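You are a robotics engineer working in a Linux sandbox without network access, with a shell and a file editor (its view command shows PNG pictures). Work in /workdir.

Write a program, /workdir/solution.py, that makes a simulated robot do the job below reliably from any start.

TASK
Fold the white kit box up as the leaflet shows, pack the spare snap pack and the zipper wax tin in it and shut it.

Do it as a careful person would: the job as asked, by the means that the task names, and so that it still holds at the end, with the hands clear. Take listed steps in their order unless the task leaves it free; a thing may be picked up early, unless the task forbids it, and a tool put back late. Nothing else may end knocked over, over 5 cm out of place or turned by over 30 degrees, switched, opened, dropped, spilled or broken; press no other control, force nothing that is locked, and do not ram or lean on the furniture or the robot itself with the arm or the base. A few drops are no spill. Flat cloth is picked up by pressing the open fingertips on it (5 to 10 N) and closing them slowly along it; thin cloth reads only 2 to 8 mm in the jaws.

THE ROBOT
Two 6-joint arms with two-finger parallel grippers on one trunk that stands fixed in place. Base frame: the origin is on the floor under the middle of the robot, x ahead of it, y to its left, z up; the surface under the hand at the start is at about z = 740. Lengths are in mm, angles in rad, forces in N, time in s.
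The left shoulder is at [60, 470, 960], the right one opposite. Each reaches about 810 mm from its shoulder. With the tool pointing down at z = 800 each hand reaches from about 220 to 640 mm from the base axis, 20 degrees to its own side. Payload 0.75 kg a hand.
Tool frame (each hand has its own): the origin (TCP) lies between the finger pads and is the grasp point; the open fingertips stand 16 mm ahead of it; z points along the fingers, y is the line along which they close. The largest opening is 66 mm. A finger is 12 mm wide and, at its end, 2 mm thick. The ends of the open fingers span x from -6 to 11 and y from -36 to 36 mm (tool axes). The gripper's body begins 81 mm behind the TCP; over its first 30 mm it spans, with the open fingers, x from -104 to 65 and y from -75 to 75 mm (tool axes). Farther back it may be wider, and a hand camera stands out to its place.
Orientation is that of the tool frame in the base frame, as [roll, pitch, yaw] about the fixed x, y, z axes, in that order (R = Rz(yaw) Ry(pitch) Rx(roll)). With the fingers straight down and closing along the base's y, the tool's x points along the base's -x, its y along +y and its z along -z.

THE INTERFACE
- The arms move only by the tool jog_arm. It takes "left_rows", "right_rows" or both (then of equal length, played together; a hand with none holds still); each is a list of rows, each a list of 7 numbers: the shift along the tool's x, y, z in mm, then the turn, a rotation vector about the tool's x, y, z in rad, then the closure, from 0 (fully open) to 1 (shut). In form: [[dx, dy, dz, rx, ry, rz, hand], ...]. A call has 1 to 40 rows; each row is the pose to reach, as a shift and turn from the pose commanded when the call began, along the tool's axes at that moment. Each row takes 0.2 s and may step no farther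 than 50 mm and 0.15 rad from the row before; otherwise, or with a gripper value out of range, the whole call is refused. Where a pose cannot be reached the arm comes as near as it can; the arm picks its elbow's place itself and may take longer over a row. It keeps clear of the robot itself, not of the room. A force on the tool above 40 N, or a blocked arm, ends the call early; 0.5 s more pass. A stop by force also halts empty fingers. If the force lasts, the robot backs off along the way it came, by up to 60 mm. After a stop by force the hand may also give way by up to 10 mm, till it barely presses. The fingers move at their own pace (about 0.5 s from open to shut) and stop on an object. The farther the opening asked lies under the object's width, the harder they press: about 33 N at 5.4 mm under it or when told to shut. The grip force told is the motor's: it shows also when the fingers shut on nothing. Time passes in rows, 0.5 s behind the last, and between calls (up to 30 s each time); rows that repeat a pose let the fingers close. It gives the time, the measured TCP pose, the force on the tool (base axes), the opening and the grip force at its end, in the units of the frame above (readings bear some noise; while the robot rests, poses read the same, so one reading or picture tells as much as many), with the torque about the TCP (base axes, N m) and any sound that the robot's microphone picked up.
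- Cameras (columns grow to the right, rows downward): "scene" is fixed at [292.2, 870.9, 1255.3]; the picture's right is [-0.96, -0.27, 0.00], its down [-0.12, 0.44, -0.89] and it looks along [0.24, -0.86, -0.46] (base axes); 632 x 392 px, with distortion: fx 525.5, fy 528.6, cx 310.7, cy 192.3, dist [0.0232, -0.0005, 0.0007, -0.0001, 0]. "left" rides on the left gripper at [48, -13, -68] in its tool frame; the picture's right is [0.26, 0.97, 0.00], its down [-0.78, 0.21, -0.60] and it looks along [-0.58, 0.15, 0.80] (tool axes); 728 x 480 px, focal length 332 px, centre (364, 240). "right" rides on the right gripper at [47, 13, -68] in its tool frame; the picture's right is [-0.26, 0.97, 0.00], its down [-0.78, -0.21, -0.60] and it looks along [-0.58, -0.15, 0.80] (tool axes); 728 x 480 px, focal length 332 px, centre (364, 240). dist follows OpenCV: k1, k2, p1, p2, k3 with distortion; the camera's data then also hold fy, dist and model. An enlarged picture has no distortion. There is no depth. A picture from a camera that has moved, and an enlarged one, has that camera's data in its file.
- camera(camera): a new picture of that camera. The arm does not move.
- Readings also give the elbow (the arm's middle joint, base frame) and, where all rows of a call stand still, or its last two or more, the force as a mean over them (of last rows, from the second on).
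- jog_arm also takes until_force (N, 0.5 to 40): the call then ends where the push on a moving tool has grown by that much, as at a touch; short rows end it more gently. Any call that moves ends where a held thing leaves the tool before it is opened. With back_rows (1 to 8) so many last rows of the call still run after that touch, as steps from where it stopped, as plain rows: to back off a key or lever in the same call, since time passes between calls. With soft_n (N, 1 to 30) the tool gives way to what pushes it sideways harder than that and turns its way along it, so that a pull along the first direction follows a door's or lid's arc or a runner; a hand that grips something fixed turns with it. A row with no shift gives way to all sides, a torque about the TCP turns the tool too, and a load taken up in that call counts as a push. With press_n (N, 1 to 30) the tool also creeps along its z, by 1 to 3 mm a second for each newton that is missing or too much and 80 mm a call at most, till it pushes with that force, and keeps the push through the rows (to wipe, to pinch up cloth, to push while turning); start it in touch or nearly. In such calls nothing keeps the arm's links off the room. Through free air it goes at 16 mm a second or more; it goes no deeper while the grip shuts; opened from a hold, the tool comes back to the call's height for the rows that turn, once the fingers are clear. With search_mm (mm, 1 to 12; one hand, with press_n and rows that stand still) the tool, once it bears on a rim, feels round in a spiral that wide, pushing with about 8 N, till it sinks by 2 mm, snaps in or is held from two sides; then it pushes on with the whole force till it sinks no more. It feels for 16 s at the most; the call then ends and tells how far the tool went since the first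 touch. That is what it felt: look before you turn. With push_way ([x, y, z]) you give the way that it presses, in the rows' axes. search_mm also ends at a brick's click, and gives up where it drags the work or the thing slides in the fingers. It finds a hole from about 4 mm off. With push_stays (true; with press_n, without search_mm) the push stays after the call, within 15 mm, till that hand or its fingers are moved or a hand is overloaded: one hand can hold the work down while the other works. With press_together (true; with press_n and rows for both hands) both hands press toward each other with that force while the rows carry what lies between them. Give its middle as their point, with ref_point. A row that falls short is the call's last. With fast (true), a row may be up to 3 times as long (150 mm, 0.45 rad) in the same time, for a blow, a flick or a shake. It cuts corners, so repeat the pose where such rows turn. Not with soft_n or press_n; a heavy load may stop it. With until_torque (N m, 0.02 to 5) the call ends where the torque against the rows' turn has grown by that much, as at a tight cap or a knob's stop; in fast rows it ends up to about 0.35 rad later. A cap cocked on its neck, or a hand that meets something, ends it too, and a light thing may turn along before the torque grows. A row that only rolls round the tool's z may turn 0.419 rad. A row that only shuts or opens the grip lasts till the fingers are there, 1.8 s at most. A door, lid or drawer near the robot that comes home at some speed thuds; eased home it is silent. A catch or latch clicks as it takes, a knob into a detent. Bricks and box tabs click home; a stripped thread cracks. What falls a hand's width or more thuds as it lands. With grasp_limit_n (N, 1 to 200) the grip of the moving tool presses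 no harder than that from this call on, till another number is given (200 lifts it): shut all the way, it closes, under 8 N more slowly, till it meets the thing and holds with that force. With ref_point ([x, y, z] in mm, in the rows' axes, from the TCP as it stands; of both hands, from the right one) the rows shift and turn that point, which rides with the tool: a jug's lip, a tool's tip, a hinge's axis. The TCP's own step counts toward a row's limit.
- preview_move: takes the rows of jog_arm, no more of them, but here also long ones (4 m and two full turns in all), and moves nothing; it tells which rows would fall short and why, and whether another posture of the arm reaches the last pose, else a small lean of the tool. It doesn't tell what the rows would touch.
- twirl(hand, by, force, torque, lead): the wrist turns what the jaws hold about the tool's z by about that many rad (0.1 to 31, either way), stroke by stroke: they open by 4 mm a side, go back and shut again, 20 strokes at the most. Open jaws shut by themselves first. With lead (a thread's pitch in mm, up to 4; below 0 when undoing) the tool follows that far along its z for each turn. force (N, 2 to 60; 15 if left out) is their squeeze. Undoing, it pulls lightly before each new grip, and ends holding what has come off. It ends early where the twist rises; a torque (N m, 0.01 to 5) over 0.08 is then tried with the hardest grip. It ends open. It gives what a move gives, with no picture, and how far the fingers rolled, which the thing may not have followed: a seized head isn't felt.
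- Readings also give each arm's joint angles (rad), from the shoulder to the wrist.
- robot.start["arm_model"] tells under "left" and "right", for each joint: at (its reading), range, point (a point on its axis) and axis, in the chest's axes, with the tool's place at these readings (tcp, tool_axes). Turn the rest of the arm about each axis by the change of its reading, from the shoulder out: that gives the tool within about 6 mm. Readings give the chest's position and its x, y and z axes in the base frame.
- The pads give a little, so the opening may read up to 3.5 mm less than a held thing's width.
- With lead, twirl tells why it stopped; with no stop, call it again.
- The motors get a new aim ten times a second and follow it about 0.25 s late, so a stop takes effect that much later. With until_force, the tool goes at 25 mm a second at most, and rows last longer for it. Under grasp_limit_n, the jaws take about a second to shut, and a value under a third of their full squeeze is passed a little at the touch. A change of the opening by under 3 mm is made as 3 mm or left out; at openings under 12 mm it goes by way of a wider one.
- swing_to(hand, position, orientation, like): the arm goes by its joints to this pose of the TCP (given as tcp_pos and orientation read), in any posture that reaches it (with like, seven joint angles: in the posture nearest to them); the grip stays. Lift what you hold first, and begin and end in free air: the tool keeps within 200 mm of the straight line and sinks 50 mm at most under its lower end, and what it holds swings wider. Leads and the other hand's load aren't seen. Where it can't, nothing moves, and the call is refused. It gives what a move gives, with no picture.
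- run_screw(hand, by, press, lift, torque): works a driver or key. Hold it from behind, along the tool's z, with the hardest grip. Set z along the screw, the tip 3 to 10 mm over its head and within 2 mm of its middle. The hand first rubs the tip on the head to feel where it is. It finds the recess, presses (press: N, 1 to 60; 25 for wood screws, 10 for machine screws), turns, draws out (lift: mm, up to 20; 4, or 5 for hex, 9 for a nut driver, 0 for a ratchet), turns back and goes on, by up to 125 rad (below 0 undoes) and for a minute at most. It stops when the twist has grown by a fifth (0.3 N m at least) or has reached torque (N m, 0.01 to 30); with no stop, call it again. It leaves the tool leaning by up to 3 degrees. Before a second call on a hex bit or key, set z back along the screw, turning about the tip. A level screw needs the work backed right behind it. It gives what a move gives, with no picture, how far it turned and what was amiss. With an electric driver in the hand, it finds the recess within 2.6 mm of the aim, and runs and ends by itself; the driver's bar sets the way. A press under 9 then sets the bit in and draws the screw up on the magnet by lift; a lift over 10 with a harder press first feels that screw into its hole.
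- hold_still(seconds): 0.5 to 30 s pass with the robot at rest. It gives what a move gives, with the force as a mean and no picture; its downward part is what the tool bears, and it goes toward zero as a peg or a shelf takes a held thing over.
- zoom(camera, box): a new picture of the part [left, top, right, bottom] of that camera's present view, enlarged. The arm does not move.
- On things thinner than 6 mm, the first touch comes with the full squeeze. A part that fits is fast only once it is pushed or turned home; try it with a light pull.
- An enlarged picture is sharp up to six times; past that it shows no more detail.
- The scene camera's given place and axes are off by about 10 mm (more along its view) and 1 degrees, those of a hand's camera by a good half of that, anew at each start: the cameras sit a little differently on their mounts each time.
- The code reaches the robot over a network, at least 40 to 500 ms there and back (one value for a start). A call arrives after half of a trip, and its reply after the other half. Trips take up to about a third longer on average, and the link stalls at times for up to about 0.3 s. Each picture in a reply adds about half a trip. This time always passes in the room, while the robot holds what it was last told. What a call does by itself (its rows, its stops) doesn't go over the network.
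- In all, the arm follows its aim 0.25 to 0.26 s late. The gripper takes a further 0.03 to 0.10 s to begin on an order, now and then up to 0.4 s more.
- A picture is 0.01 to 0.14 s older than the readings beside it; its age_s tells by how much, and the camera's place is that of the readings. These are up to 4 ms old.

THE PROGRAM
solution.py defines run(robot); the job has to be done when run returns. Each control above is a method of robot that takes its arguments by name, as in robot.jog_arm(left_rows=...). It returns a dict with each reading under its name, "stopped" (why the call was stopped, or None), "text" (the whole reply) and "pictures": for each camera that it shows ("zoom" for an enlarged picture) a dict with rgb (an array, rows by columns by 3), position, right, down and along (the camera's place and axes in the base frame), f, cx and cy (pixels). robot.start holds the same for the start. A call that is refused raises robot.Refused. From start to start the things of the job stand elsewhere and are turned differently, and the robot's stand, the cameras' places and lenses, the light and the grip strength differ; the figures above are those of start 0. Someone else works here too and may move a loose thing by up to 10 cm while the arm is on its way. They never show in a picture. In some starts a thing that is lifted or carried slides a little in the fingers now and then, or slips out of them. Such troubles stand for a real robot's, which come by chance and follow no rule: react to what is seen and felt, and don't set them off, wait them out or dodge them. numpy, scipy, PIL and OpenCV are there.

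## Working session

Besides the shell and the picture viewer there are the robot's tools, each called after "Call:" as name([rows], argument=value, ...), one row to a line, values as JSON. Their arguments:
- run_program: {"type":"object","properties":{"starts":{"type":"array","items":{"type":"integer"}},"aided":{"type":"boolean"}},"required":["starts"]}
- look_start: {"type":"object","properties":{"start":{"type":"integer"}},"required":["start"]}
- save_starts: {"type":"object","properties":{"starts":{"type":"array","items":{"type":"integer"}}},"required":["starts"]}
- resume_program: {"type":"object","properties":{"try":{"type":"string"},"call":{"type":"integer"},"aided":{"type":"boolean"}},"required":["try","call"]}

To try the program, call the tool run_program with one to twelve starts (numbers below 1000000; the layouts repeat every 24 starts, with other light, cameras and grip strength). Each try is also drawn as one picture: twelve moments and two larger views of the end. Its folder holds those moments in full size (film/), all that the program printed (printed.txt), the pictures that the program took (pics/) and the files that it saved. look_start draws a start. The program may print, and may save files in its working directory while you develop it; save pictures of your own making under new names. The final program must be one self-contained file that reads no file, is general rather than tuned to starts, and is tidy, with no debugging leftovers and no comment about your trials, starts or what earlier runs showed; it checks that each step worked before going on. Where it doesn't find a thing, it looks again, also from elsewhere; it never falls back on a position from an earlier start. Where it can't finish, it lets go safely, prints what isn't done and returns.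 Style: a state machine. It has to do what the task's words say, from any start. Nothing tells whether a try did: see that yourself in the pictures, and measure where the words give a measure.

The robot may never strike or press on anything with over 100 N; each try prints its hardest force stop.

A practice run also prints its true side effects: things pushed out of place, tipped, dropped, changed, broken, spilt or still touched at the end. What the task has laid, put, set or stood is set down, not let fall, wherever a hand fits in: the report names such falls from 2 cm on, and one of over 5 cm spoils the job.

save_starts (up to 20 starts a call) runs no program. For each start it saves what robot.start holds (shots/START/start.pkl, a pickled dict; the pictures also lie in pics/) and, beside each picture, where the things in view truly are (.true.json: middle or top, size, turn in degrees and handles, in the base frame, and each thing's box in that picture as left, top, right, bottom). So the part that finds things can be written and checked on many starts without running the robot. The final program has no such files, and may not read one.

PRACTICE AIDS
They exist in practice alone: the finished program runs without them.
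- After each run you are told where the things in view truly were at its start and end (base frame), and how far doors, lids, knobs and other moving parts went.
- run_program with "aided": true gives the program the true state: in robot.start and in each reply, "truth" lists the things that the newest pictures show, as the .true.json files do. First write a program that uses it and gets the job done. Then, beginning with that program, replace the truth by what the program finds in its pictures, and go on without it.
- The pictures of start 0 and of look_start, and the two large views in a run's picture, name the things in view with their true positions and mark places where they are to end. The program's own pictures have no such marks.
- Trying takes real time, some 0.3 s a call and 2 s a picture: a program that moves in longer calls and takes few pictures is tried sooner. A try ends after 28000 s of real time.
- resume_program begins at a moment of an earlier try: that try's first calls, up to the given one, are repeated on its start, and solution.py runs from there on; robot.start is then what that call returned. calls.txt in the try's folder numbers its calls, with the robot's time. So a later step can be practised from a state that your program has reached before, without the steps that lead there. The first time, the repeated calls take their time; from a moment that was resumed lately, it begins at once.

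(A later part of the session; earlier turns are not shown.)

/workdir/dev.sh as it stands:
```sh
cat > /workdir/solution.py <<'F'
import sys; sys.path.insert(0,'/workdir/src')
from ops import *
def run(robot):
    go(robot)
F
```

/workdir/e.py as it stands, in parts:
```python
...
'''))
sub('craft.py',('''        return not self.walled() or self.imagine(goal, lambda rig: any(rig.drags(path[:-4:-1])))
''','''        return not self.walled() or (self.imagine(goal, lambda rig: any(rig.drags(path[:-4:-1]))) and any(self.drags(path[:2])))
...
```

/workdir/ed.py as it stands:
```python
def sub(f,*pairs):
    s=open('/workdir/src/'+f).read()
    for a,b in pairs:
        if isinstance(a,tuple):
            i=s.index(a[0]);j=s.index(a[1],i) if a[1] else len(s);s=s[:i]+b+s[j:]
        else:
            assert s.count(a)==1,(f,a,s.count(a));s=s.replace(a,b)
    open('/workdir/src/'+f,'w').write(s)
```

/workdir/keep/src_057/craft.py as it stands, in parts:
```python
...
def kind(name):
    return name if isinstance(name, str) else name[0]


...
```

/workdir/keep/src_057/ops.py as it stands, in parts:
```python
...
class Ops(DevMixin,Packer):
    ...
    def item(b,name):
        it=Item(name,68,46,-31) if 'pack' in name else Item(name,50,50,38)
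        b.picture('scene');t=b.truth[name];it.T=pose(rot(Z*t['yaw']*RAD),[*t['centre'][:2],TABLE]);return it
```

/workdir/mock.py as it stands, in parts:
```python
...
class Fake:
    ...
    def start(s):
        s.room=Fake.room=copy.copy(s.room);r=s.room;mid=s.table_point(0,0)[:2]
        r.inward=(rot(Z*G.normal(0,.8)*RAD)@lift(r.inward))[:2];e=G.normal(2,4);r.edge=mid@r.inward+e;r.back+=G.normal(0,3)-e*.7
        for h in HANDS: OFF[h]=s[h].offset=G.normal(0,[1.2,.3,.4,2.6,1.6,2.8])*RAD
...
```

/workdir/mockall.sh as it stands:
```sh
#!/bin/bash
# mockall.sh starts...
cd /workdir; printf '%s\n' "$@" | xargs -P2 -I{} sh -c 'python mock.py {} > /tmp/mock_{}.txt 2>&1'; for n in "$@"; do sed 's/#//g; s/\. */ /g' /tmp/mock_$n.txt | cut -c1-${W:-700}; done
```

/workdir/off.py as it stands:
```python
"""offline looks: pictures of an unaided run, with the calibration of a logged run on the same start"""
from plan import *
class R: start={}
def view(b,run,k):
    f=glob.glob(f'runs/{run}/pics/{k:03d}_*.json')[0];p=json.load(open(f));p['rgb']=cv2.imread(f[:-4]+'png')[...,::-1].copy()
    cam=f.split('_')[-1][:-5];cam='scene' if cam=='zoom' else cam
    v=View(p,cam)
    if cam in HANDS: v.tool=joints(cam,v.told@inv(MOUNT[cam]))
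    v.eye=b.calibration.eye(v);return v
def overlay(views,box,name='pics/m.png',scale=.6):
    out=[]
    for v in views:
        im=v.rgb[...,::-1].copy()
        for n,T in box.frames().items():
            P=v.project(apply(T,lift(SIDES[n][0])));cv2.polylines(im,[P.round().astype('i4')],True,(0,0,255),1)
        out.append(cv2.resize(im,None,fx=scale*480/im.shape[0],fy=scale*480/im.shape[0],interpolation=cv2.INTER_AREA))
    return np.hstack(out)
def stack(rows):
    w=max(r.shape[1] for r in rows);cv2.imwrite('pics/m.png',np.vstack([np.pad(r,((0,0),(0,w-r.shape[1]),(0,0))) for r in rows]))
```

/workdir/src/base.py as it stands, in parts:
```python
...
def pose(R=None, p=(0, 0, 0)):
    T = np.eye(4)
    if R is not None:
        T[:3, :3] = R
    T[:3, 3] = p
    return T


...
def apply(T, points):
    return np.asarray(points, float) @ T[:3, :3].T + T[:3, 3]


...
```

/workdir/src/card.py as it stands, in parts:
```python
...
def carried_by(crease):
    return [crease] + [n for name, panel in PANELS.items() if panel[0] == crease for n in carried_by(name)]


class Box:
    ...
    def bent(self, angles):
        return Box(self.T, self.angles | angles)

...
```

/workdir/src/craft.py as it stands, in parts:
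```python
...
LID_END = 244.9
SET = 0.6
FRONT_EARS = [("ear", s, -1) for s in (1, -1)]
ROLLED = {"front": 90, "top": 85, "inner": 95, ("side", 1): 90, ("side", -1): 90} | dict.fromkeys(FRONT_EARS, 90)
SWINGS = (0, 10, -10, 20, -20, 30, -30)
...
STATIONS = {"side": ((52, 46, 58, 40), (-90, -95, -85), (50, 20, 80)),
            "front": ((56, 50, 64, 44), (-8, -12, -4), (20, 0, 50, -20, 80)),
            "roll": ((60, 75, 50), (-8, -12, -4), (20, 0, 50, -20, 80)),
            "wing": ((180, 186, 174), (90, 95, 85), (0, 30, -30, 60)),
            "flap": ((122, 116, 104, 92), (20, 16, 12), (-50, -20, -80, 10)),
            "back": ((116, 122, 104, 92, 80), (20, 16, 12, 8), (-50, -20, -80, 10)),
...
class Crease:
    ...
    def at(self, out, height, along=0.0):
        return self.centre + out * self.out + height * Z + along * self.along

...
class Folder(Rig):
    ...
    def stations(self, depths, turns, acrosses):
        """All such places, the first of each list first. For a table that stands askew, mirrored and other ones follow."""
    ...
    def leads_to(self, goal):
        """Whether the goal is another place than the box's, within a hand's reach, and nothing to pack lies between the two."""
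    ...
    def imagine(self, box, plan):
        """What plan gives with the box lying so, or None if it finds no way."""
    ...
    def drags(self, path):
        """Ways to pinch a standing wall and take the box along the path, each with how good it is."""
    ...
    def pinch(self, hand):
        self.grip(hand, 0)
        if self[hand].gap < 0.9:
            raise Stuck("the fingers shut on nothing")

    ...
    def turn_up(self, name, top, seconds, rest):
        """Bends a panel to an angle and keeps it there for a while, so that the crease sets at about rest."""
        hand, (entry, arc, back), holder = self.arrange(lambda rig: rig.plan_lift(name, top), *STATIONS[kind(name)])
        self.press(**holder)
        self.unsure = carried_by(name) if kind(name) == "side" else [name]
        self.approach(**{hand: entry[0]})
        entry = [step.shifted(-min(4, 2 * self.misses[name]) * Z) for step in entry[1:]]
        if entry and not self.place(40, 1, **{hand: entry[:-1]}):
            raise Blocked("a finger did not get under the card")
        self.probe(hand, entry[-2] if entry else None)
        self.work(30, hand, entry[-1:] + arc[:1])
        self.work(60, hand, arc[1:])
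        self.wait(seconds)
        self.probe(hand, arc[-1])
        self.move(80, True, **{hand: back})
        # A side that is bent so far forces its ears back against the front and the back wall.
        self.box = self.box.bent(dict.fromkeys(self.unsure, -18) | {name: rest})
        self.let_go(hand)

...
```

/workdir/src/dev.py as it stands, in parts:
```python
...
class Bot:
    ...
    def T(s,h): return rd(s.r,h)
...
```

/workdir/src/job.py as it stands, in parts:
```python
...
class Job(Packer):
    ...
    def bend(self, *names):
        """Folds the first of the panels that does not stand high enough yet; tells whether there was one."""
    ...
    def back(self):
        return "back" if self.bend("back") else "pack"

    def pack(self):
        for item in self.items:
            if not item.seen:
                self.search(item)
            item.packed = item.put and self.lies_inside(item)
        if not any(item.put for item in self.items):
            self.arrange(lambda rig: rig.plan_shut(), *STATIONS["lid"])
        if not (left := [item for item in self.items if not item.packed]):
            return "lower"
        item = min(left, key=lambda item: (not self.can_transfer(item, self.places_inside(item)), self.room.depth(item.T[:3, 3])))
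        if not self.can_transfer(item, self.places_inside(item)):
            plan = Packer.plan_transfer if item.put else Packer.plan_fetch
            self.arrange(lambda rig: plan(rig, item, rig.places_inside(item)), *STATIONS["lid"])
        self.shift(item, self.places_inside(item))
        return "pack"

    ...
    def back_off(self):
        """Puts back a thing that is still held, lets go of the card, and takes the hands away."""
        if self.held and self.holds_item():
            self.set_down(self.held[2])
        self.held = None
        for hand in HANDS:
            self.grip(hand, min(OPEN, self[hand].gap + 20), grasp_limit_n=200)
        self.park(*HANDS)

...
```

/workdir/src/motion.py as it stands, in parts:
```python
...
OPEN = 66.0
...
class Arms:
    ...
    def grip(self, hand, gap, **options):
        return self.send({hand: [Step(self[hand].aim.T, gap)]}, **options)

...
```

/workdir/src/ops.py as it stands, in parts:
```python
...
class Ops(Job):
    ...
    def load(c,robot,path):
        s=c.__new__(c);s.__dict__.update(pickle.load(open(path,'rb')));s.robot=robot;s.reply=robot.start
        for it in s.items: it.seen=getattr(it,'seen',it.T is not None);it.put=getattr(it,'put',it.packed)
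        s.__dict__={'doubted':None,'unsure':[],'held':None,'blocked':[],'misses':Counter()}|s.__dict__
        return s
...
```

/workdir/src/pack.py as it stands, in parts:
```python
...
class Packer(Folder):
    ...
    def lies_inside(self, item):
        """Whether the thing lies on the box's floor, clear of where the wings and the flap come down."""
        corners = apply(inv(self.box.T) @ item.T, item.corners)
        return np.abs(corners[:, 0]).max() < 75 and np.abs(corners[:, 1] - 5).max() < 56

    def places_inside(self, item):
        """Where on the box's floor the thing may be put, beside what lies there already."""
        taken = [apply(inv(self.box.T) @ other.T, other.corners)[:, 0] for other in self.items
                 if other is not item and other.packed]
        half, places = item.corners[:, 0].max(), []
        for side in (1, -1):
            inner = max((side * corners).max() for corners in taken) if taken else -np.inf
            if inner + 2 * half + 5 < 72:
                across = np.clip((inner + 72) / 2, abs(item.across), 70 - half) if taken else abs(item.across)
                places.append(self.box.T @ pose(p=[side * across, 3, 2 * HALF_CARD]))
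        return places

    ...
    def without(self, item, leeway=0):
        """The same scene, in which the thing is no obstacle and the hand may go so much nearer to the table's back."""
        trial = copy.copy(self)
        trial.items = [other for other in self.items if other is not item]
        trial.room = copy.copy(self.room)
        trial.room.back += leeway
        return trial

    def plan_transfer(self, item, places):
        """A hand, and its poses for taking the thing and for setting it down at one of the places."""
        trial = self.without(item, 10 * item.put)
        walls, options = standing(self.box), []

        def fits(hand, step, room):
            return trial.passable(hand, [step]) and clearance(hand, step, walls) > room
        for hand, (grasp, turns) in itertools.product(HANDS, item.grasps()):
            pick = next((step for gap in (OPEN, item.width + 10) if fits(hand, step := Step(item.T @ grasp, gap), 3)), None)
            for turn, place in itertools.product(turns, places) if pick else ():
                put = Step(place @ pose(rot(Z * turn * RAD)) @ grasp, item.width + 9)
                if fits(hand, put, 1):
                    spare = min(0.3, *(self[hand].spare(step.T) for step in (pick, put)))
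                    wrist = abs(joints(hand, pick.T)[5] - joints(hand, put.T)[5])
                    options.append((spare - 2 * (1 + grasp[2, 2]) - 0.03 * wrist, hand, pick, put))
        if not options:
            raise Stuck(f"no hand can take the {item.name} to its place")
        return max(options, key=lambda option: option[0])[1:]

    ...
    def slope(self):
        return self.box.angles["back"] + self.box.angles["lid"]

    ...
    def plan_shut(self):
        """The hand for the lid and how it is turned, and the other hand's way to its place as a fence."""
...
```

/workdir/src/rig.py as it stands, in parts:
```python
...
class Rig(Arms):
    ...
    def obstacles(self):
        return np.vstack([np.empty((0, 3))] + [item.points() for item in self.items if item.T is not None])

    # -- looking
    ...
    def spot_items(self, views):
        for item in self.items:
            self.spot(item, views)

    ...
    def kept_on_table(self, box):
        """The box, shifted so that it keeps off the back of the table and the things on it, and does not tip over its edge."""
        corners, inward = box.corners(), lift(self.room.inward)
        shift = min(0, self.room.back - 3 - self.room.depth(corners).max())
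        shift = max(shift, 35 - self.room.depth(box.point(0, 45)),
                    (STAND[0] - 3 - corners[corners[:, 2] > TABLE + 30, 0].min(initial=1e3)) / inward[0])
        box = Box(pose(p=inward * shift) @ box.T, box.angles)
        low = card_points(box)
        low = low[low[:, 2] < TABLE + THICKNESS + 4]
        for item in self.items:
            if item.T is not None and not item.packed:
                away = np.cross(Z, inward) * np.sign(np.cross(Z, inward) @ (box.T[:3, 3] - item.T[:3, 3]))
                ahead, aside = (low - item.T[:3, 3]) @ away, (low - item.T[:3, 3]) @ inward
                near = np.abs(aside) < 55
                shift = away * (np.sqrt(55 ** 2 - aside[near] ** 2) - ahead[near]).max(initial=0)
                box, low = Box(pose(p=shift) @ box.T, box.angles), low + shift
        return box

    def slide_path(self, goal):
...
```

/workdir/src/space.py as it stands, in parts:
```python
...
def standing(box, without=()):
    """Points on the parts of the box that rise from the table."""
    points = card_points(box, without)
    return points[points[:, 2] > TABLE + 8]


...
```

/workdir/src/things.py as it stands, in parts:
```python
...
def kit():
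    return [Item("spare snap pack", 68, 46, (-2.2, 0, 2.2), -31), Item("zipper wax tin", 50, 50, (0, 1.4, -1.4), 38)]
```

View /workdir/pics/m.png

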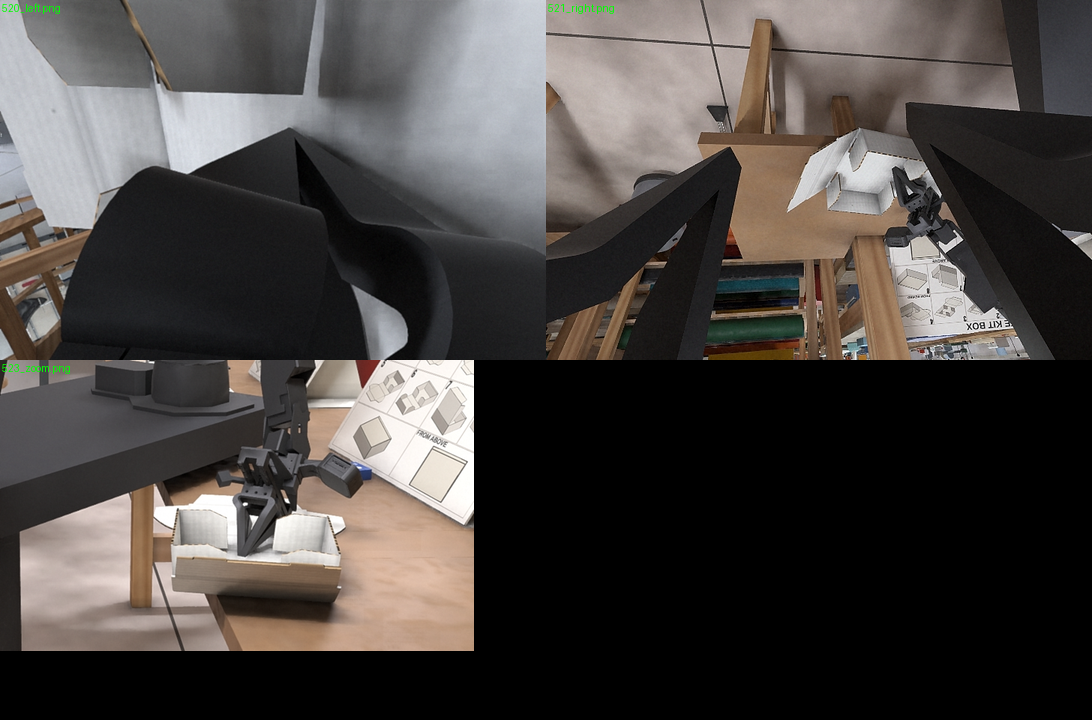

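Call:
resume_program(try="080_start480014", call=468)

```text
start 480014: the program ran to its end; ended at 1016 s after 0 calls; force stops 0; side effects: wj kit box is still touched; picture: runs/087_start480014/film.png
truly, at the start (base frame, mm): white kit box middle [416.0, 293.0, 741.0], turned 67.0 degrees; spare snap pack middle [585.0, 110.0, 749.0], turned -9.0 degrees; white kit box inside top [414.0, 294.0, 743.0], turned 67.0 degrees; zipper wax tin middle [437.0, 85.0, 749.0], turned -76.0 degrees; kit box leaflet middle [440.0, 625.0, 873.0], turned -38.0 degrees; white kit box right back ear middle [374.0, 434.0, 741.0], turned to 0.0 degrees (shut 90.0, open 0.0); white kit box right lid wing middle [283.0, 459.0, 741.0], turned to 0.0 degrees (shut 90.0, open 0.0); white kit box right side middle [460.0, 399.0, 741.0], turned to 0.0 degrees (shut 90.0, open 0.0); white kit box back wall middle [329.0, 330.0, 741.0], turned to -0.0 degrees (shut 90.0, open 0.0); white kit box lid middle [247.0, 364.0, 741.0], turned to 0.0 degrees (shut 90.0, open 0.0); white kit box lid flap middle [169.0, 396.0, 741.0], turned to 0.0 degrees (shut 90.0, open 0.0); white kit box right front ear middle [545.0, 363.0, 741.0], turned to -0.0 degrees (shut 90.0, open 0.0); white kit box left lid wing middle [205.0, 270.0, 741.0], turned to 0.0 degrees (shut 90.0, open 0.0); white kit box left back ear middle [287.0, 224.0, 741.0], turned to 0.0 degrees (shut 90.0, open 0.0); white kit box front wall middle [503.0, 257.0, 741.0], turned to -0.0 degrees (shut 90.0, open 0.0); white kit box left side middle [372.0, 188.0, 741.0], turned to 0.0 degrees (shut 90.0, open 0.0)
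truly, at the end (base frame, mm): white kit box middle [422.0, 90.0, 741.0], turned 33.0 degrees; spare snap pack middle [320.0, 533.0, 749.0], turned 59.0 degrees; white kit box inside top [421.0, 91.0, 743.0], turned 33.0 degrees; white kit box back wall middle [370.0, 169.0, 742.0], turned to 0.0 degrees (shut 90.0, open 0.0); white kit box left back ear middle [339.0, 108.0, 771.0], turned to 95.4 degrees (shut 90.0, open 0.0); white kit box right back ear middle [438.0, 174.0, 771.0], turned to 92.5 degrees (shut 90.0, open 0.0); white kit box left side middle [347.0, 42.0, 769.0], turned to 85.9 degrees (shut 90.0, open 0.0); white kit box right side middle [496.0, 138.0, 769.0], turned to 85.4 degrees (shut 90.0, open 0.0); white kit box lid middle [322.0, 244.0, 741.0], turned to -0.0 degrees (shut 90.0, open 0.0); white kit box left front ear middle [405.0, 6.0, 771.0], turned to 93.9 degrees (shut 90.0, open 0.0); white kit box right front ear middle [505.0, 71.0, 771.0], turned to 94.4 degrees (shut 90.0, open 0.0); white kit box front wall middle [469.0, 16.0, 759.0], turned to 39.8 degrees (shut 90.0, open 0.0); white kit box left lid wing middle [235.0, 191.0, 742.0], turned to 0.3 degrees (shut 90.0, open 0.0); white kit box right lid wing middle [407.0, 302.0, 742.0], turned to 0.2 degrees (shut 90.0, open 0.0); white kit box wall top middle [482.0, -4.0, 779.0], turned to 1.1 degrees (shut 90.0, open 0.0); white kit box inner wall middle [494.0, -23.0, 799.0], turned to 1.1 degrees (shut 90.0, open 0.0)
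truly, parts that move: white kit box right back ear turns from 90 (shut) to 0 (open) degrees: 0 at the start, 0 to 92.5 on the way, 92.5 at the end; white kit box right lid wing turns from 90 (shut) to 0 (open) degrees: 0 at the start, 0 to 0.2 on the way, 0.2 at the end; white kit box right side turns from 90 (shut) to 0 (open) degrees: 0 at the start, 0 to 85.4 on the way, 85.4 at the end; white kit box back wall turns from 90 (shut) to 0 (open) degrees: -0 at the start, -0 to -0 on the way, 0 at the end; white kit box lid turns from 90 (shut) to 0 (open) degrees: 0 at the start, 0 to 0 on the way, -0 at the end; white kit box lid flap turns from 90 (shut) to 0 (open) degrees: 0 at the start, 0 to 0 on the way, 0 at the end; white kit box right front ear turns from 90 (shut) to 0 (open) degrees: -0 at the start, -0 to 94.4 on the way, 94.4 at the end; white kit box left lid wing turns from 90 (shut) to 0 (open) degrees: 0 at the start, 0 to 0.3 on the way, 0.3 at the end
None
```

```bash
cd /workdir; cat runs/0[5-8]*/log.txt | grep "^  !" | sed 's/^  ! [0-9]* //; s/[0-9.]\+/N/g' | cut -c1-150 | sort | uniq -c | sort -rn | head -24; cat > solution.py <<'E'
def run(robot):
    print(robot.start['stopped']); print([l for l in robot.start['text'].splitlines() if 'force' in l or 'tcp' in l or 'stop' in l or 'reach' in l])
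E
```

```text
     57 ['heard: click, click']
     19 ['left hand out of reach, approached as far as the arm can: row N (row N: the arm would meet the other arm; short by N mm and N rad)']
     17 ['right hand out of reach, approached as far as the arm can: row N (row N: the arm would meet the other arm; short by N mm and N rad)']
     15 ["left hand out of reach, approached as far as the arm can: row N (row N: the arm would meet the robot's body; short by N mm and N rad)"]
     11 ['stopped in row N (right hand): the held thing left the tool; the commanded pose is now the measured one']
     10 ['stopped in row N (left hand): the force on the tool passed its limit at N N (the readings are from after the stop); the commanded pose is now the me
      9 ['left hand out of reach, approached as far as the arm can: row N (row N: joint N at its end (N is at the shoulder); short by N mm and N rad)']
      7 ['stopped in row N (right hand): the force on the tool passed its limit at N N (the readings are from after the stop); the commanded pose is now the m
      2 ['right hand out of reach, approached as far as the arm can: row N (row N: the arm is stretched; short by N mm and N rad)']
      2 ["left hand out of reach, approached as far as the arm can: row N (row N: the arm can't take that pose from this posture; short by N mm and N rad)"]
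      1 ['stopped in row N (left hand): the force on the tool passed its limit at N N (the readings are from after the stop) (hand on the other arm); the comm
      1 ['stopped in row N (left hand): the arm was blocked; the commanded pose is now the measured one']
      1 ['right hand out of reach, approached as far as the arm can: row N (row N: joint N at its end (N is at the shoulder); short by N mm and N rad)']
      1 ["right hand out of reach, approached as far as the arm can: row N (row N: the arm can't take that pose from this posture; short by N mm and N rad)"]
```

Call:
resume_program(try="080_start480014", call=470)

```text
start 480014: the program ran to its end; ended at 1018 s after 0 calls; force stops 1, the hardest at 40 N; side effects: wj kit box is still touched; picture: runs/088_start480014/film.png
truly, at the start (base frame, mm): white kit box middle [416.0, 293.0, 741.0], turned 67.0 degrees; spare snap pack middle [585.0, 110.0, 749.0], turned -9.0 degrees; white kit box inside top [414.0, 294.0, 743.0], turned 67.0 degrees; zipper wax tin middle [437.0, 85.0, 749.0], turned -76.0 degrees; kit box leaflet middle [440.0, 625.0, 873.0], turned -38.0 degrees; white kit box right back ear middle [374.0, 434.0, 741.0], turned to 0.0 degrees (shut 90.0, open 0.0); white kit box right lid wing middle [283.0, 459.0, 741.0], turned to 0.0 degrees (shut 90.0, open 0.0); white kit box right side middle [460.0, 399.0, 741.0], turned to 0.0 degrees (shut 90.0, open 0.0); white kit box back wall middle [329.0, 330.0, 741.0], turned to -0.0 degrees (shut 90.0, open 0.0); white kit box lid middle [247.0, 364.0, 741.0], turned to 0.0 degrees (shut 90.0, open 0.0); white kit box lid flap middle [169.0, 396.0, 741.0], turned to 0.0 degrees (shut 90.0, open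 0.0); white kit box right front ear middle [545.0, 363.0, 741.0], turned to -0.0 degrees (shut 90.0, open 0.0); white kit box left lid wing middle [205.0, 270.0, 741.0], turned to 0.0 degrees (shut 90.0, open 0.0); white kit box left back ear middle [287.0, 224.0, 741.0], turned to 0.0 degrees (shut 90.0, open 0.0); white kit box front wall middle [503.0, 257.0, 741.0], turned to -0.0 degrees (shut 90.0, open 0.0); white kit box left side middle [372.0, 188.0, 741.0], turned to 0.0 degrees (shut 90.0, open 0.0)
truly, at the end (base frame, mm): white kit box middle [422.0, 92.0, 742.0], turned 34.0 degrees; spare snap pack middle [320.0, 533.0, 749.0], turned 59.0 degrees; white kit box inside top [421.0, 93.0, 743.0], turned 34.0 degrees; white kit box back wall middle [369.0, 170.0, 742.0], turned to 0.2 degrees (shut 90.0, open 0.0); white kit box left back ear middle [339.0, 109.0, 771.0], turned to 95.3 degrees (shut 90.0, open 0.0); white kit box right back ear middle [436.0, 177.0, 771.0], turned to 92.4 degrees (shut 90.0, open 0.0); white kit box left side middle [348.0, 43.0, 769.0], turned to 85.7 degrees (shut 90.0, open 0.0); white kit box right side middle [495.0, 141.0, 769.0], turned to 85.4 degrees (shut 90.0, open 0.0); white kit box lid middle [320.0, 244.0, 742.0], turned to -0.4 degrees (shut 90.0, open 0.0); white kit box left front ear middle [407.0, 8.0, 771.0], turned to 93.6 degrees (shut 90.0, open 0.0); white kit box right front ear middle [505.0, 74.0, 771.0], turned to 94.2 degrees (shut 90.0, open 0.0); white kit box front wall middle [471.0, 19.0, 759.0], turned to 39.5 degrees (shut 90.0, open 0.0); white kit box left lid wing middle [233.0, 190.0, 742.0], turned to 0.3 degrees (shut 90.0, open 0.0); white kit box right lid wing middle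 [403.0, 304.0, 742.0], turned to 0.2 degrees (shut 90.0, open 0.0); white kit box wall top middle [484.0, -1.0, 779.0], turned to 1.1 degrees (shut 90.0, open 0.0); white kit box inner wall middle [497.0, -20.0, 799.0], turned to 1.1 degrees (shut 90.0, open 0.0)
truly, parts that move: white kit box right back ear turns from 90 (shut) to 0 (open) degrees: 0 at the start, 0 to 92.5 on the way, 92.4 at the end; white kit box right lid wing turns from 90 (shut) to 0 (open) degrees: 0 at the start, 0 to 0.2 on the way, 0.2 at the end; white kit box right side turns from 90 (shut) to 0 (open) degrees: 0 at the start, 0 to 85.4 on the way, 85.4 at the end; white kit box back wall turns from 90 (shut) to 0 (open) degrees: -0 at the start, -0 to 0.3 on the way, 0.2 at the end; white kit box lid turns from 90 (shut) to 0 (open) degrees: 0 at the start, -0.4 to 0 on the way, -0.4 at the end; white kit box lid flap turns from 90 (shut) to 0 (open) degrees: 0 at the start, 0 to 0 on the way, 0 at the end; white kit box right front ear turns from 90 (shut) to 0 (open) degrees: -0 at the start, -0 to 94.4 on the way, 94.2 at the end; white kit box left lid wing turns from 90 (shut) to 0 (open) degrees: 0 at the start, 0 to 0.3 on the way, 0.3 at the end
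stopped in row 1 (left hand): the force on the tool passed its limit at 40 N (the readings are from after the stop); the commanded pose is now the measured one
['left_tcp_pos: [387.6, 139.6, 753.8]', 'left_ft_force: [-0.8, 1.6, 3.0]', 'left_finger_force: 16.6', 'right_tcp_pos: [319.3, -239.2, 999.0]', 'right_ft_force: [1.1, 1.7, 1.6]', 'right_finger_force: 17.3', 'stops so far: 2, the hardest at 40 N', 'stopped in row 1 (left hand): the force on the tool passed its limit at 40 N (the readings are from after the stop); the commanded pose is now the measured one']
```

```bash
cd /workdir; cat src/things.py; cat src/room.py | sed -n 1,81p | grep -n "def \|class " ; cat mock.py | head -90
```

```text
from room import *
# ---8<---
# ---------------------------------------------------------------- the things to pack

THICKNESS = 18.0


class Item:
    """A flat thing to pack. tint weighs a picture's log colours so that its own colour comes to more than 1."""

    def __init__(self, name, length, width, tint, across):
        self.name, self.width, self.tint, self.across = name, width, np.array(tint), across
        self.round = length == width
        turns = np.arange(20) * math.pi / 10
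        outline = np.column_stack([np.cos(turns), np.sin(turns)]) if self.round else block((-1, 1), (-1, 1))
        self.corners = np.vstack([lift(outline * [length / 2, width / 2], z) for z in (0, THICKNESS)])
        self.T = None
        self.seen = self.put = self.packed = False

    def points(self):
        return np.vstack([apply(self.T, self.corners * [scale, scale, 1]) for scale in (1, 0.5)])

    def grasps(self):
        """Poses of the tool in the thing's frame, each with the turns that the thing may then have in the box."""
        for lean, turn in itertools.product((0, 10, -10, 20, -20, 30, -30), range(0, 360, 30 if self.round else 180)):
            yield holding(pointing(turn, 90 + lean, 0), [2.5, 0, TIP], Z * (4 + abs(lean) / 10)), (-turn, 180 - turn)

    def blobs(self, view, room):
        """Places on the table where the view has a patch of the thing's colour that is not too large for it."""
        mask = (np.log(view.smooth + 8) @ self.tint > 1).astype("u1")
        _, _, stats, centres = cv2.connectedComponentsWithStats(cv2.morphologyEx(mask, cv2.MORPH_CLOSE, np.ones((3, 3))))
        for area, centre in zip(stats[1:, cv2.CC_STAT_AREA], centres[1:]):
            ray = view.eye[:3, :3] @ np.r_[(centre - view.centre) / view.focus, 1]
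            far = (TABLE + THICKNESS / 2 - view.eye[2, 3]) / min(ray[2], -1e-6)
            point = view.eye[:3, 3] + far * ray
            if 120 < area * (far / view.focus[0]) ** 2 < 7000 and 0 < room.depth(point) < room.back + 150 and abs(point[1]) < 750:
                yield point[:2]

    def fit(self, view, T, mm=14):
        """The pose near T at which the thing's outline suits the view best, and the share of the outline that is seen."""
        ring = apply(T, lift([(55 * math.cos(a), 55 * math.sin(a)) for a in np.arange(0, 6.28, 0.1)]))
        colours, seen = view.colours(ring[None])
        if seen.sum() < 10:
            return 0.0, T
        unlike = np.log(view.smooth + 8) - np.log(np.median(colours[seen], 0) + 8)
        shade = np.tanh(1.5 * np.linalg.norm(unlike - 0.75 * unlike.mean(-1, keepdims=True), axis=-1))
        shade[(view.hidden > 0) & (np.log(view.smooth + 8) @ self.tint < 0.7) & (view.camera in HANDS)] = np.nan
        scale = view.focus[0] / np.linalg.norm(T[:3, 3] - view.eye[:3, 3])
        prior, gone = np.diag([15, 15, 0.1, 0.001, 0.001, 0.001 if self.round else 0.5]) ** 2, np.zeros(6)
        for reach in [max(3, scale * mm * k) for k in (1, 0.7, 0.5, 0.3, 0.2, 0.15, 0.15)]:
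            corners = apply(T, self.corners)
            rim = corners[cv2.convexHull(view.project(corners).astype("f4"), returnPoints=False)[:, 0]]
            pieces = [(a + (b - a) * t, unit(b - a)) for a, b in zip(rim, np.roll(rim, -1, 0))
                      for t in np.linspace(0, 1, math.ceil(np.linalg.norm(b - a) / 4) + 2)[1:-1]]
            points, along = map(np.array, zip(*pieces))
            _, found, off, worth = find_edges(view, shade, points, along, points - corners.mean(0), reach)
            J = np.hstack([worth, np.cross(points - T[:3, 3], worth)])
            step, _ = robust_step(J[found], off[found], reach, np.linalg.inv(prior), gone)
            T, gone = nudged(T, step), gone + step
        return (found & (np.abs(off) < max(1, 1.5 * scale))).mean() / max(0.7, view.holds(view.project(points)).mean()), T

    def locate(self, view, place, height=0.0):
        """Fits the thing near a place, however it is turned."""
        away, best = unit(place - view.eye[:2, 3]), (0.0, None)
        for farther, turn in itertools.product((0, 16), [0] if self.round else range(0, 180, 30)):
            T = pose(rot(Z * turn * RAD), [*(place + farther * away), TABLE + height])
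            best = max(best, self.fit(view, T), key=lambda fit: fit[0])
            if best[0] > 0.9:
                break
        return best


def kit():
    return [Item("spare snap pack", 68, 46, (-2.2, 0, 2.2), -31), Item("zipper wax tin", 50, 50, (0, 1.4, -1.4), 38)]
7:def borders(view, box):
30:    def beside(image, cells):
38:def straight_line(marks, angles, middle, nearest, farthest):
52:class Room:
55:    def __init__(self, views, box):
67:    def find_edge(self, marks, middle, angles, least):
75:    def bare(self, point):
79:    def depth(self, points):
"""kinematic dry run: python mock.py start   (pictures are those of the start; Dev.mock=True; calibrate is skipped)"""
import os;os.environ['OMP_NUM_THREADS']=os.environ['OPENBLAS_NUM_THREADS']='1'
import sys,pickle,json,glob,runpy,copy; sys.path.insert(0,'/workdir/src')
from ops import *
import rig
class Refused(Exception):pass
OFF={h:np.zeros(6) for h in HANDS}
def TRUE(h,T): return forward(h,joints(h,T)+OFF[h])
class Fake:
    Refused=Refused
    def __init__(s,n):
        d=pickle.load(open(f'/workdir/shots/{n}/start.pkl','rb'));s.pics=d['pictures']
        s.truth=json.load(open(glob.glob(f'/workdir/shots/{n}/pics/*scene*.true.json')[0]))['things']
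        s.T={h:pose(Rotation.from_euler('xyz',d[h+'_orientation']).as_matrix(),d[h+'_tcp_pos']) for h in HANDS};s.gap={h:66. for h in HANDS};s.t=0;s.n=0
        s.start=dict(s.rep(),pictures=s.pics)
    def rep(s):
        r=dict(time_s=s.t,stopped=None,text='',truth=s.truth,pictures={})
        for h in HANDS:
            r.update({h+'_tcp_pos':s.T[h][:3,3].tolist(),h+'_orientation':Rotation.from_matrix(s.T[h][:3,:3]).as_euler('xyz').tolist(),h+'_finger_gap':max(s.gap[h],47 if getattr(s,'limit',200)<100 else 1.8),h+'_ft_force':[0,0,0],h+'_finger_force':0})
        return r
    def jog_arm(s,left_rows=None,right_rows=None,**k):
        rows={h:r for h,r in zip(HANDS,(left_rows,right_rows)) if r};T0=dict(s.T);s.limit=k.get('grasp_limit_n',getattr(s,'limit',200));s.n+=1;warn={}
        N=len(next(iter(rows.values())));assert 1<=N<=40
        for i in range(N):
            for h,r in rows.items():
                T=T0[h]@pose(rot(r[i][3:6]),r[i][:3]);D=inv(s.T[h])@T;assert 0<=r[i][6]<=1
                assert np.linalg.norm(D[:3,3])<=50 and np.linalg.norm(rotvec(D[:3,:3]))<=.15
                q0=joints(h,s.T[h]);s.T[h]=T;s.gap[h]=66*(1-r[i][6]);q=joints(h,T)
                if (q<JOINT_LOW).any() or (q>JOINT_HIGH).any() or np.abs(forward(h,q)-T).max()>.5 or np.abs(q-q0).max()>.6: warn[h+' limit']=q.round(2).tolist()
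                if q[4]<.12: warn[h+' singular']=q.round(2).tolist()
                p=hand_points(h,Step(TRUE(h,T),s.gap[h]))
                if ((p[:,0]<182)&(p[:,2]<836)).any(): warn[h+' stand']=1
                if np.linalg.norm((p-SHOULDER[h])[:,:2],axis=1).min()<135: warn[h+' shoulder']=round(np.linalg.norm((p-SHOULDER[h])[:,:2],axis=1).min())
                if hasattr(Fake,'room') and Fake.room.depth(p).max()>Fake.room.back: warn[h+' back']=round(Fake.room.depth(p).max()-Fake.room.back)
            g=clearance("left",Step(TRUE("left",s.T["left"]),s.gap["left"]),hand_points("right",Step(TRUE("right",s.T["right"]),s.gap["right"])))
            if g<warn.get('hands',5): warn['hands']=round(g,1)
        s.t+=N*.2+.5
        key=tuple(sorted(warn))
        if warn and key!=getattr(s,'last',None):
            import traceback;print('WARN call',s.n,warn,[f.name for f in traceback.extract_stack()[-7:-2]])
        if warn or s.n>getattr(s,'lastn',0)+3: s.last=key
        if warn: s.lastn=s.n
        return s.rep()
    def hold_still(s,seconds): s.t+=seconds;s.n+=1;return s.rep()
    def camera(s,camera): s.n+=1;return dict(stopped=None,text='taken',truth=s.truth,pictures={camera:s.pics[camera]})
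    def zoom(s,camera,box): s.n+=1;return dict(stopped=None,text='taken',truth=s.truth,pictures={'zoom':s.pics[camera]})
import motion;motion.trailing=lambda h,T:(np.zeros(6),np.zeros(6));motion.STIFFNESS=motion.STIFFNESS*1e6
Ops.mock=True
def load(c,robot,path):
    s=c.__new__(c);s.__dict__.update(pickle.load(open(path,'rb')));s.robot=robot;s.views=[];s.reply=robot.start;Fake.room=s.room
    for h in HANDS: robot.T[h]=s[h].told;robot.gap[h]=s[h].gap;s[h].aim=Step(s[h].told,s[h].gap)
    return s
Ops.load=classmethod(load)
import builtins;P=builtins.print
builtins.print=lambda *x,**k:P(*x,**{'end':'\n' if '-v' in sys.argv else ' ',**k}) if 'file' in k or '-v' in sys.argv or (x and str(x[0]).startswith(('WARN','While','#c','#s','#f','END'))) else None
import functools
def noisy(seed):
    G=np.random.default_rng(seed);last={'what':None}
    def mark(name,what):
        f=getattr(Job,name)
        def g(s,*a,**k): last['what']=what;return f(s,*a,**k)
        setattr(Job,name,g)
    mark('slide',(7,2.5));mark('carry',(3,.8));mark('turn_up',(6,4));mark('fold_ear',(3,1));mark('roll_front',(4,1.5))
    def follow(s):
        A=dict(s.box.angles)
        for k in s.unsure:
            if kind(k)=='side': A[k]=G.uniform(85.1,92) if A[k]>60 else A[k]
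            if kind(k)=='ear' and A[k]<0: A[k]=G.uniform(-36,-10)
        if last['what']:
            mm,deg=last['what'];last['what']=None
            D=turn_about(s.box.T[:3,3],Z*G.normal(0,deg)*RAD);D[:2,3]+=G.normal(0,mm,2)
            s.box=Box(D@s.box.T,A)
        s.unsure=[];return [1]
    Ops.follow=follow
    todo={G.choice(['spare snap pack','zipper wax tin'])} if seed<1000 else set()
    def aim_at(s,hand,item):
        if item.name in todo:
            todo.clear();others=np.vstack([card_points(s.box),s.without(item).obstacles])
            for _ in range(50):
                a=G.uniform(0,6.28);T=pose(p=G.uniform(40,100)*np.array([math.cos(a),math.sin(a),0]))@item.T;p=T[:3,3]
                if 45<s.room.depth(p)<s.room.back-10 and np.linalg.norm((others-p)[:,:2],axis=1).min()>50:
                    item.T=T;print('#s-moved',item.name,p[:2].round());return False
        return True
    Ops.aim_at=aim_at
    def start(s):
        s.room=Fake.room=copy.copy(s.room);r=s.room;mid=s.table_point(0,0)[:2]
        r.inward=(rot(Z*G.normal(0,.8)*RAD)@lift(r.inward))[:2];e=G.normal(2,4);r.edge=mid@r.inward+e;r.back+=G.normal(0,3)-e*.7
        for h in HANDS: OFF[h]=s[h].offset=G.normal(0,[1.2,.3,.4,2.6,1.6,2.8])*RAD
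    return start
for n in [int(a) for a in sys.argv[1:] if a!='-v'] or [20]:
```

```bash
cd /workdir; python - <<'E'
from ed import sub
sub('things.py',
 ('''        self.T = None
        self.seen = self.put = self.packed = False

    def points(self):
        return np.vstack([apply(self.T, self.corners * [scale, scale, 1]) for scale in (1, 0.5)])
''','''        self.points = np.vstack([self.corners * [scale, scale, 1] for scale in (1, 0.5)])
        self.T = self.in_box = None
        self.seen = self.put = False

    @property
    def packed(self):
        return self.in_box is not None
'''))
sub('rig.py',
 ('''        return np.vstack([np.empty((0, 3))] + [item.points() for item in self.items if item.T is not None])
''','''        return np.vstack([np.empty((0, 3))] + [apply(item.T, item.points) for item in self.lying_about()])

    def lying_about(self):
        return [item for item in self.items if item.T is not None and not item.packed]
'''),
 (('''        for item in self.items:
            if item.T is not None and not item.packed:''','''        return box
'''),'''        for item in self.lying_about():
            away = np.cross(Z, inward) * np.sign(np.cross(Z, inward) @ (box.T[:3, 3] - item.T[:3, 3]))
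            ahead, aside = (low - item.T[:3, 3]) @ away, (low - item.T[:3, 3]) @ inward
            near = np.abs(aside) < 55
            shift = away * (np.sqrt(55 ** 2 - aside[near] ** 2) - ahead[near]).max(initial=0)
            box, low = Box(pose(p=shift) @ box.T, box.angles), low + shift
'''))
sub('pack.py',
 ('''        taken = [apply(inv(self.box.T) @ other.T, other.corners)[:, 0] for other in self.items
                 if other is not item and other.packed]
''','''        taken = [apply(other.in_box, other.corners)[:, 0] for other in self.items if other.packed]
'''),
 ('''        trial = self.without(item, 10 * item.put)
        walls, options = standing(self.box), []
''','''        trial, options = self.without(item, 10 * item.put), []
        walls = np.vstack([standing(self.box)] + [apply(self.box.T @ other.in_box, other.points) for other in self.items if other.packed])
'''))
sub('job.py',
 ('''            item.packed = item.put and self.lies_inside(item)
''','''            item.in_box = inv(self.box.T) @ item.T if item.put and self.lies_inside(item) else None
'''),
 ('''            self.grip(hand, min(OPEN, self[hand].gap + 20), grasp_limit_n=200)
''','''            self.grip(hand, min(OPEN, self[hand].gap + 20) if self[hand].gap > EMPTY else 0, grasp_limit_n=200)
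'''))
sub('craft.py',('if self[hand].gap < 0.9:','if self[hand].gap <= EMPTY:'),('SET = 0.6\n','SET = 0.6\nEMPTY = 0.8\n'),
 ('''        self.unsure = carried_by(name) if kind(name) == "side" else [name]
''','''        self.unsure = carried_by(name) if kind(name) == "side" else [name]
'''))
sub('ops.py',('''        for it in s.items: it.seen=getattr(it,'seen',it.T is not None);it.put=getattr(it,'put',it.packed)
''','''        for it,new in zip(s.items,kit()):
            it.points=new.points
            if 'in_box' not in it.__dict__: it.in_box=inv(s.box.T)@it.T if it.__dict__['packed'] else None
'''))
E
grep -n "points()\|\.packed" src/{rig,craft,pack,job,ops}.py mock.py plan.py keep/fault_stub.py | cut -c1-170
cat > t62.py <<'E'
from off import *
import time
class R0: start=pickle.load(open('/workdir/shots/18/start.pkl','rb'))
b=Ops.load(R0,'runs/081_start480018/state_520.pkl');print(b.state,[it.packed for it in b.items],b.box.T[:2,3],b.box.yaw)
b0=b.box
plan=lambda rig: rig.plan_shut()
for x,y,yaw in ((522,-247,20),(522,-247,-20),(522,-247,60),(560,-100,0),(540,200,30),(350,-200,-40),(350,200,80),(500,0,170)):
    b.box=Box.at(x,y,yaw,b0.angles);t=time.time()
    g=next((box for box in b.stations(*STATIONS['lid']) if b.imagine(box,plan) and b.leads_to(box)),None)
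    print((x,y,yaw),len(list(b.drags([b.box]*2))),g and (g.T[:2,3].round(),round(g.yaw)),round(time.time()-t))
E
python t62.py
```

```text
src/rig.py:31:        return [item for item in self.items if item.T is not None and not item.packed]
src/pack.py:26:        taken = [apply(other.in_box, other.corners)[:, 0] for other in self.items if other.packed]
src/pack.py:61:        walls = np.vstack([standing(self.box)] + [apply(self.box.T @ other.in_box, other.points) for other in self.items if other.packed])
src/job.py:103:        if not (left := [item for item in self.items if not item.packed]):
lower [True, True] [438.3 -65.1] 19.987459129290286
(522, -247, 20) 26 (array([431.,   0.]), 9) 1
(522, -247, -20) 44 (array([431.,   0.]), 9) 0
(522, -247, 60) 30 (array([431.,   0.]), 9) 0
(560, -100, 0) 26 (array([431.,   0.]), 9) 0
(540, 200, 30) 23 (array([431.,   0.]), 9) 0
(350, -200, -40) 55 (array([431.,   0.]), 9) 0
(350, 200, 80) 74 (array([431.,   0.]), 9) 0
(500, 0, 170) 28 (array([431.,   0.]), 9) 0
```

```bash
cd /workdir; python - <<'E'
from ed import sub
sub('craft.py',
 ('''        self.unsure = carried_by(name) if kind(name) == "side" else [name]
''','''        self.unsure = carried_by(name) if kind(name) == "side" else [name] + ["lid"] * (name == "back")
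'''),
 ('''self.box.bent(dict.fromkeys(self.unsure, -18) | {name: rest})''','''self.box.bent({ear: -18 for ear in self.unsure if kind(ear) == "ear"} | {name: rest})'''))
sub('job.py',('''        return "back" if self.bend("back") else "pack"''','''        return "back" if self.slope() < 35 and self.bend("back") else "pack"'''))
E
sh dev.sh; W=3000 ./mockall.sh 4 18 | grep -o "WARN[^]]*\]\|END.*\|While[^.]*\|Error.*"
```

```text
END done 4 ok 368 calls 859 s; cpu 24
WARN call 324 {'right back': 23} ['fetch', 'fetch', 'approach', 'travel', 'move']
END done 18 ok 366 calls 840 s; cpu 27
```

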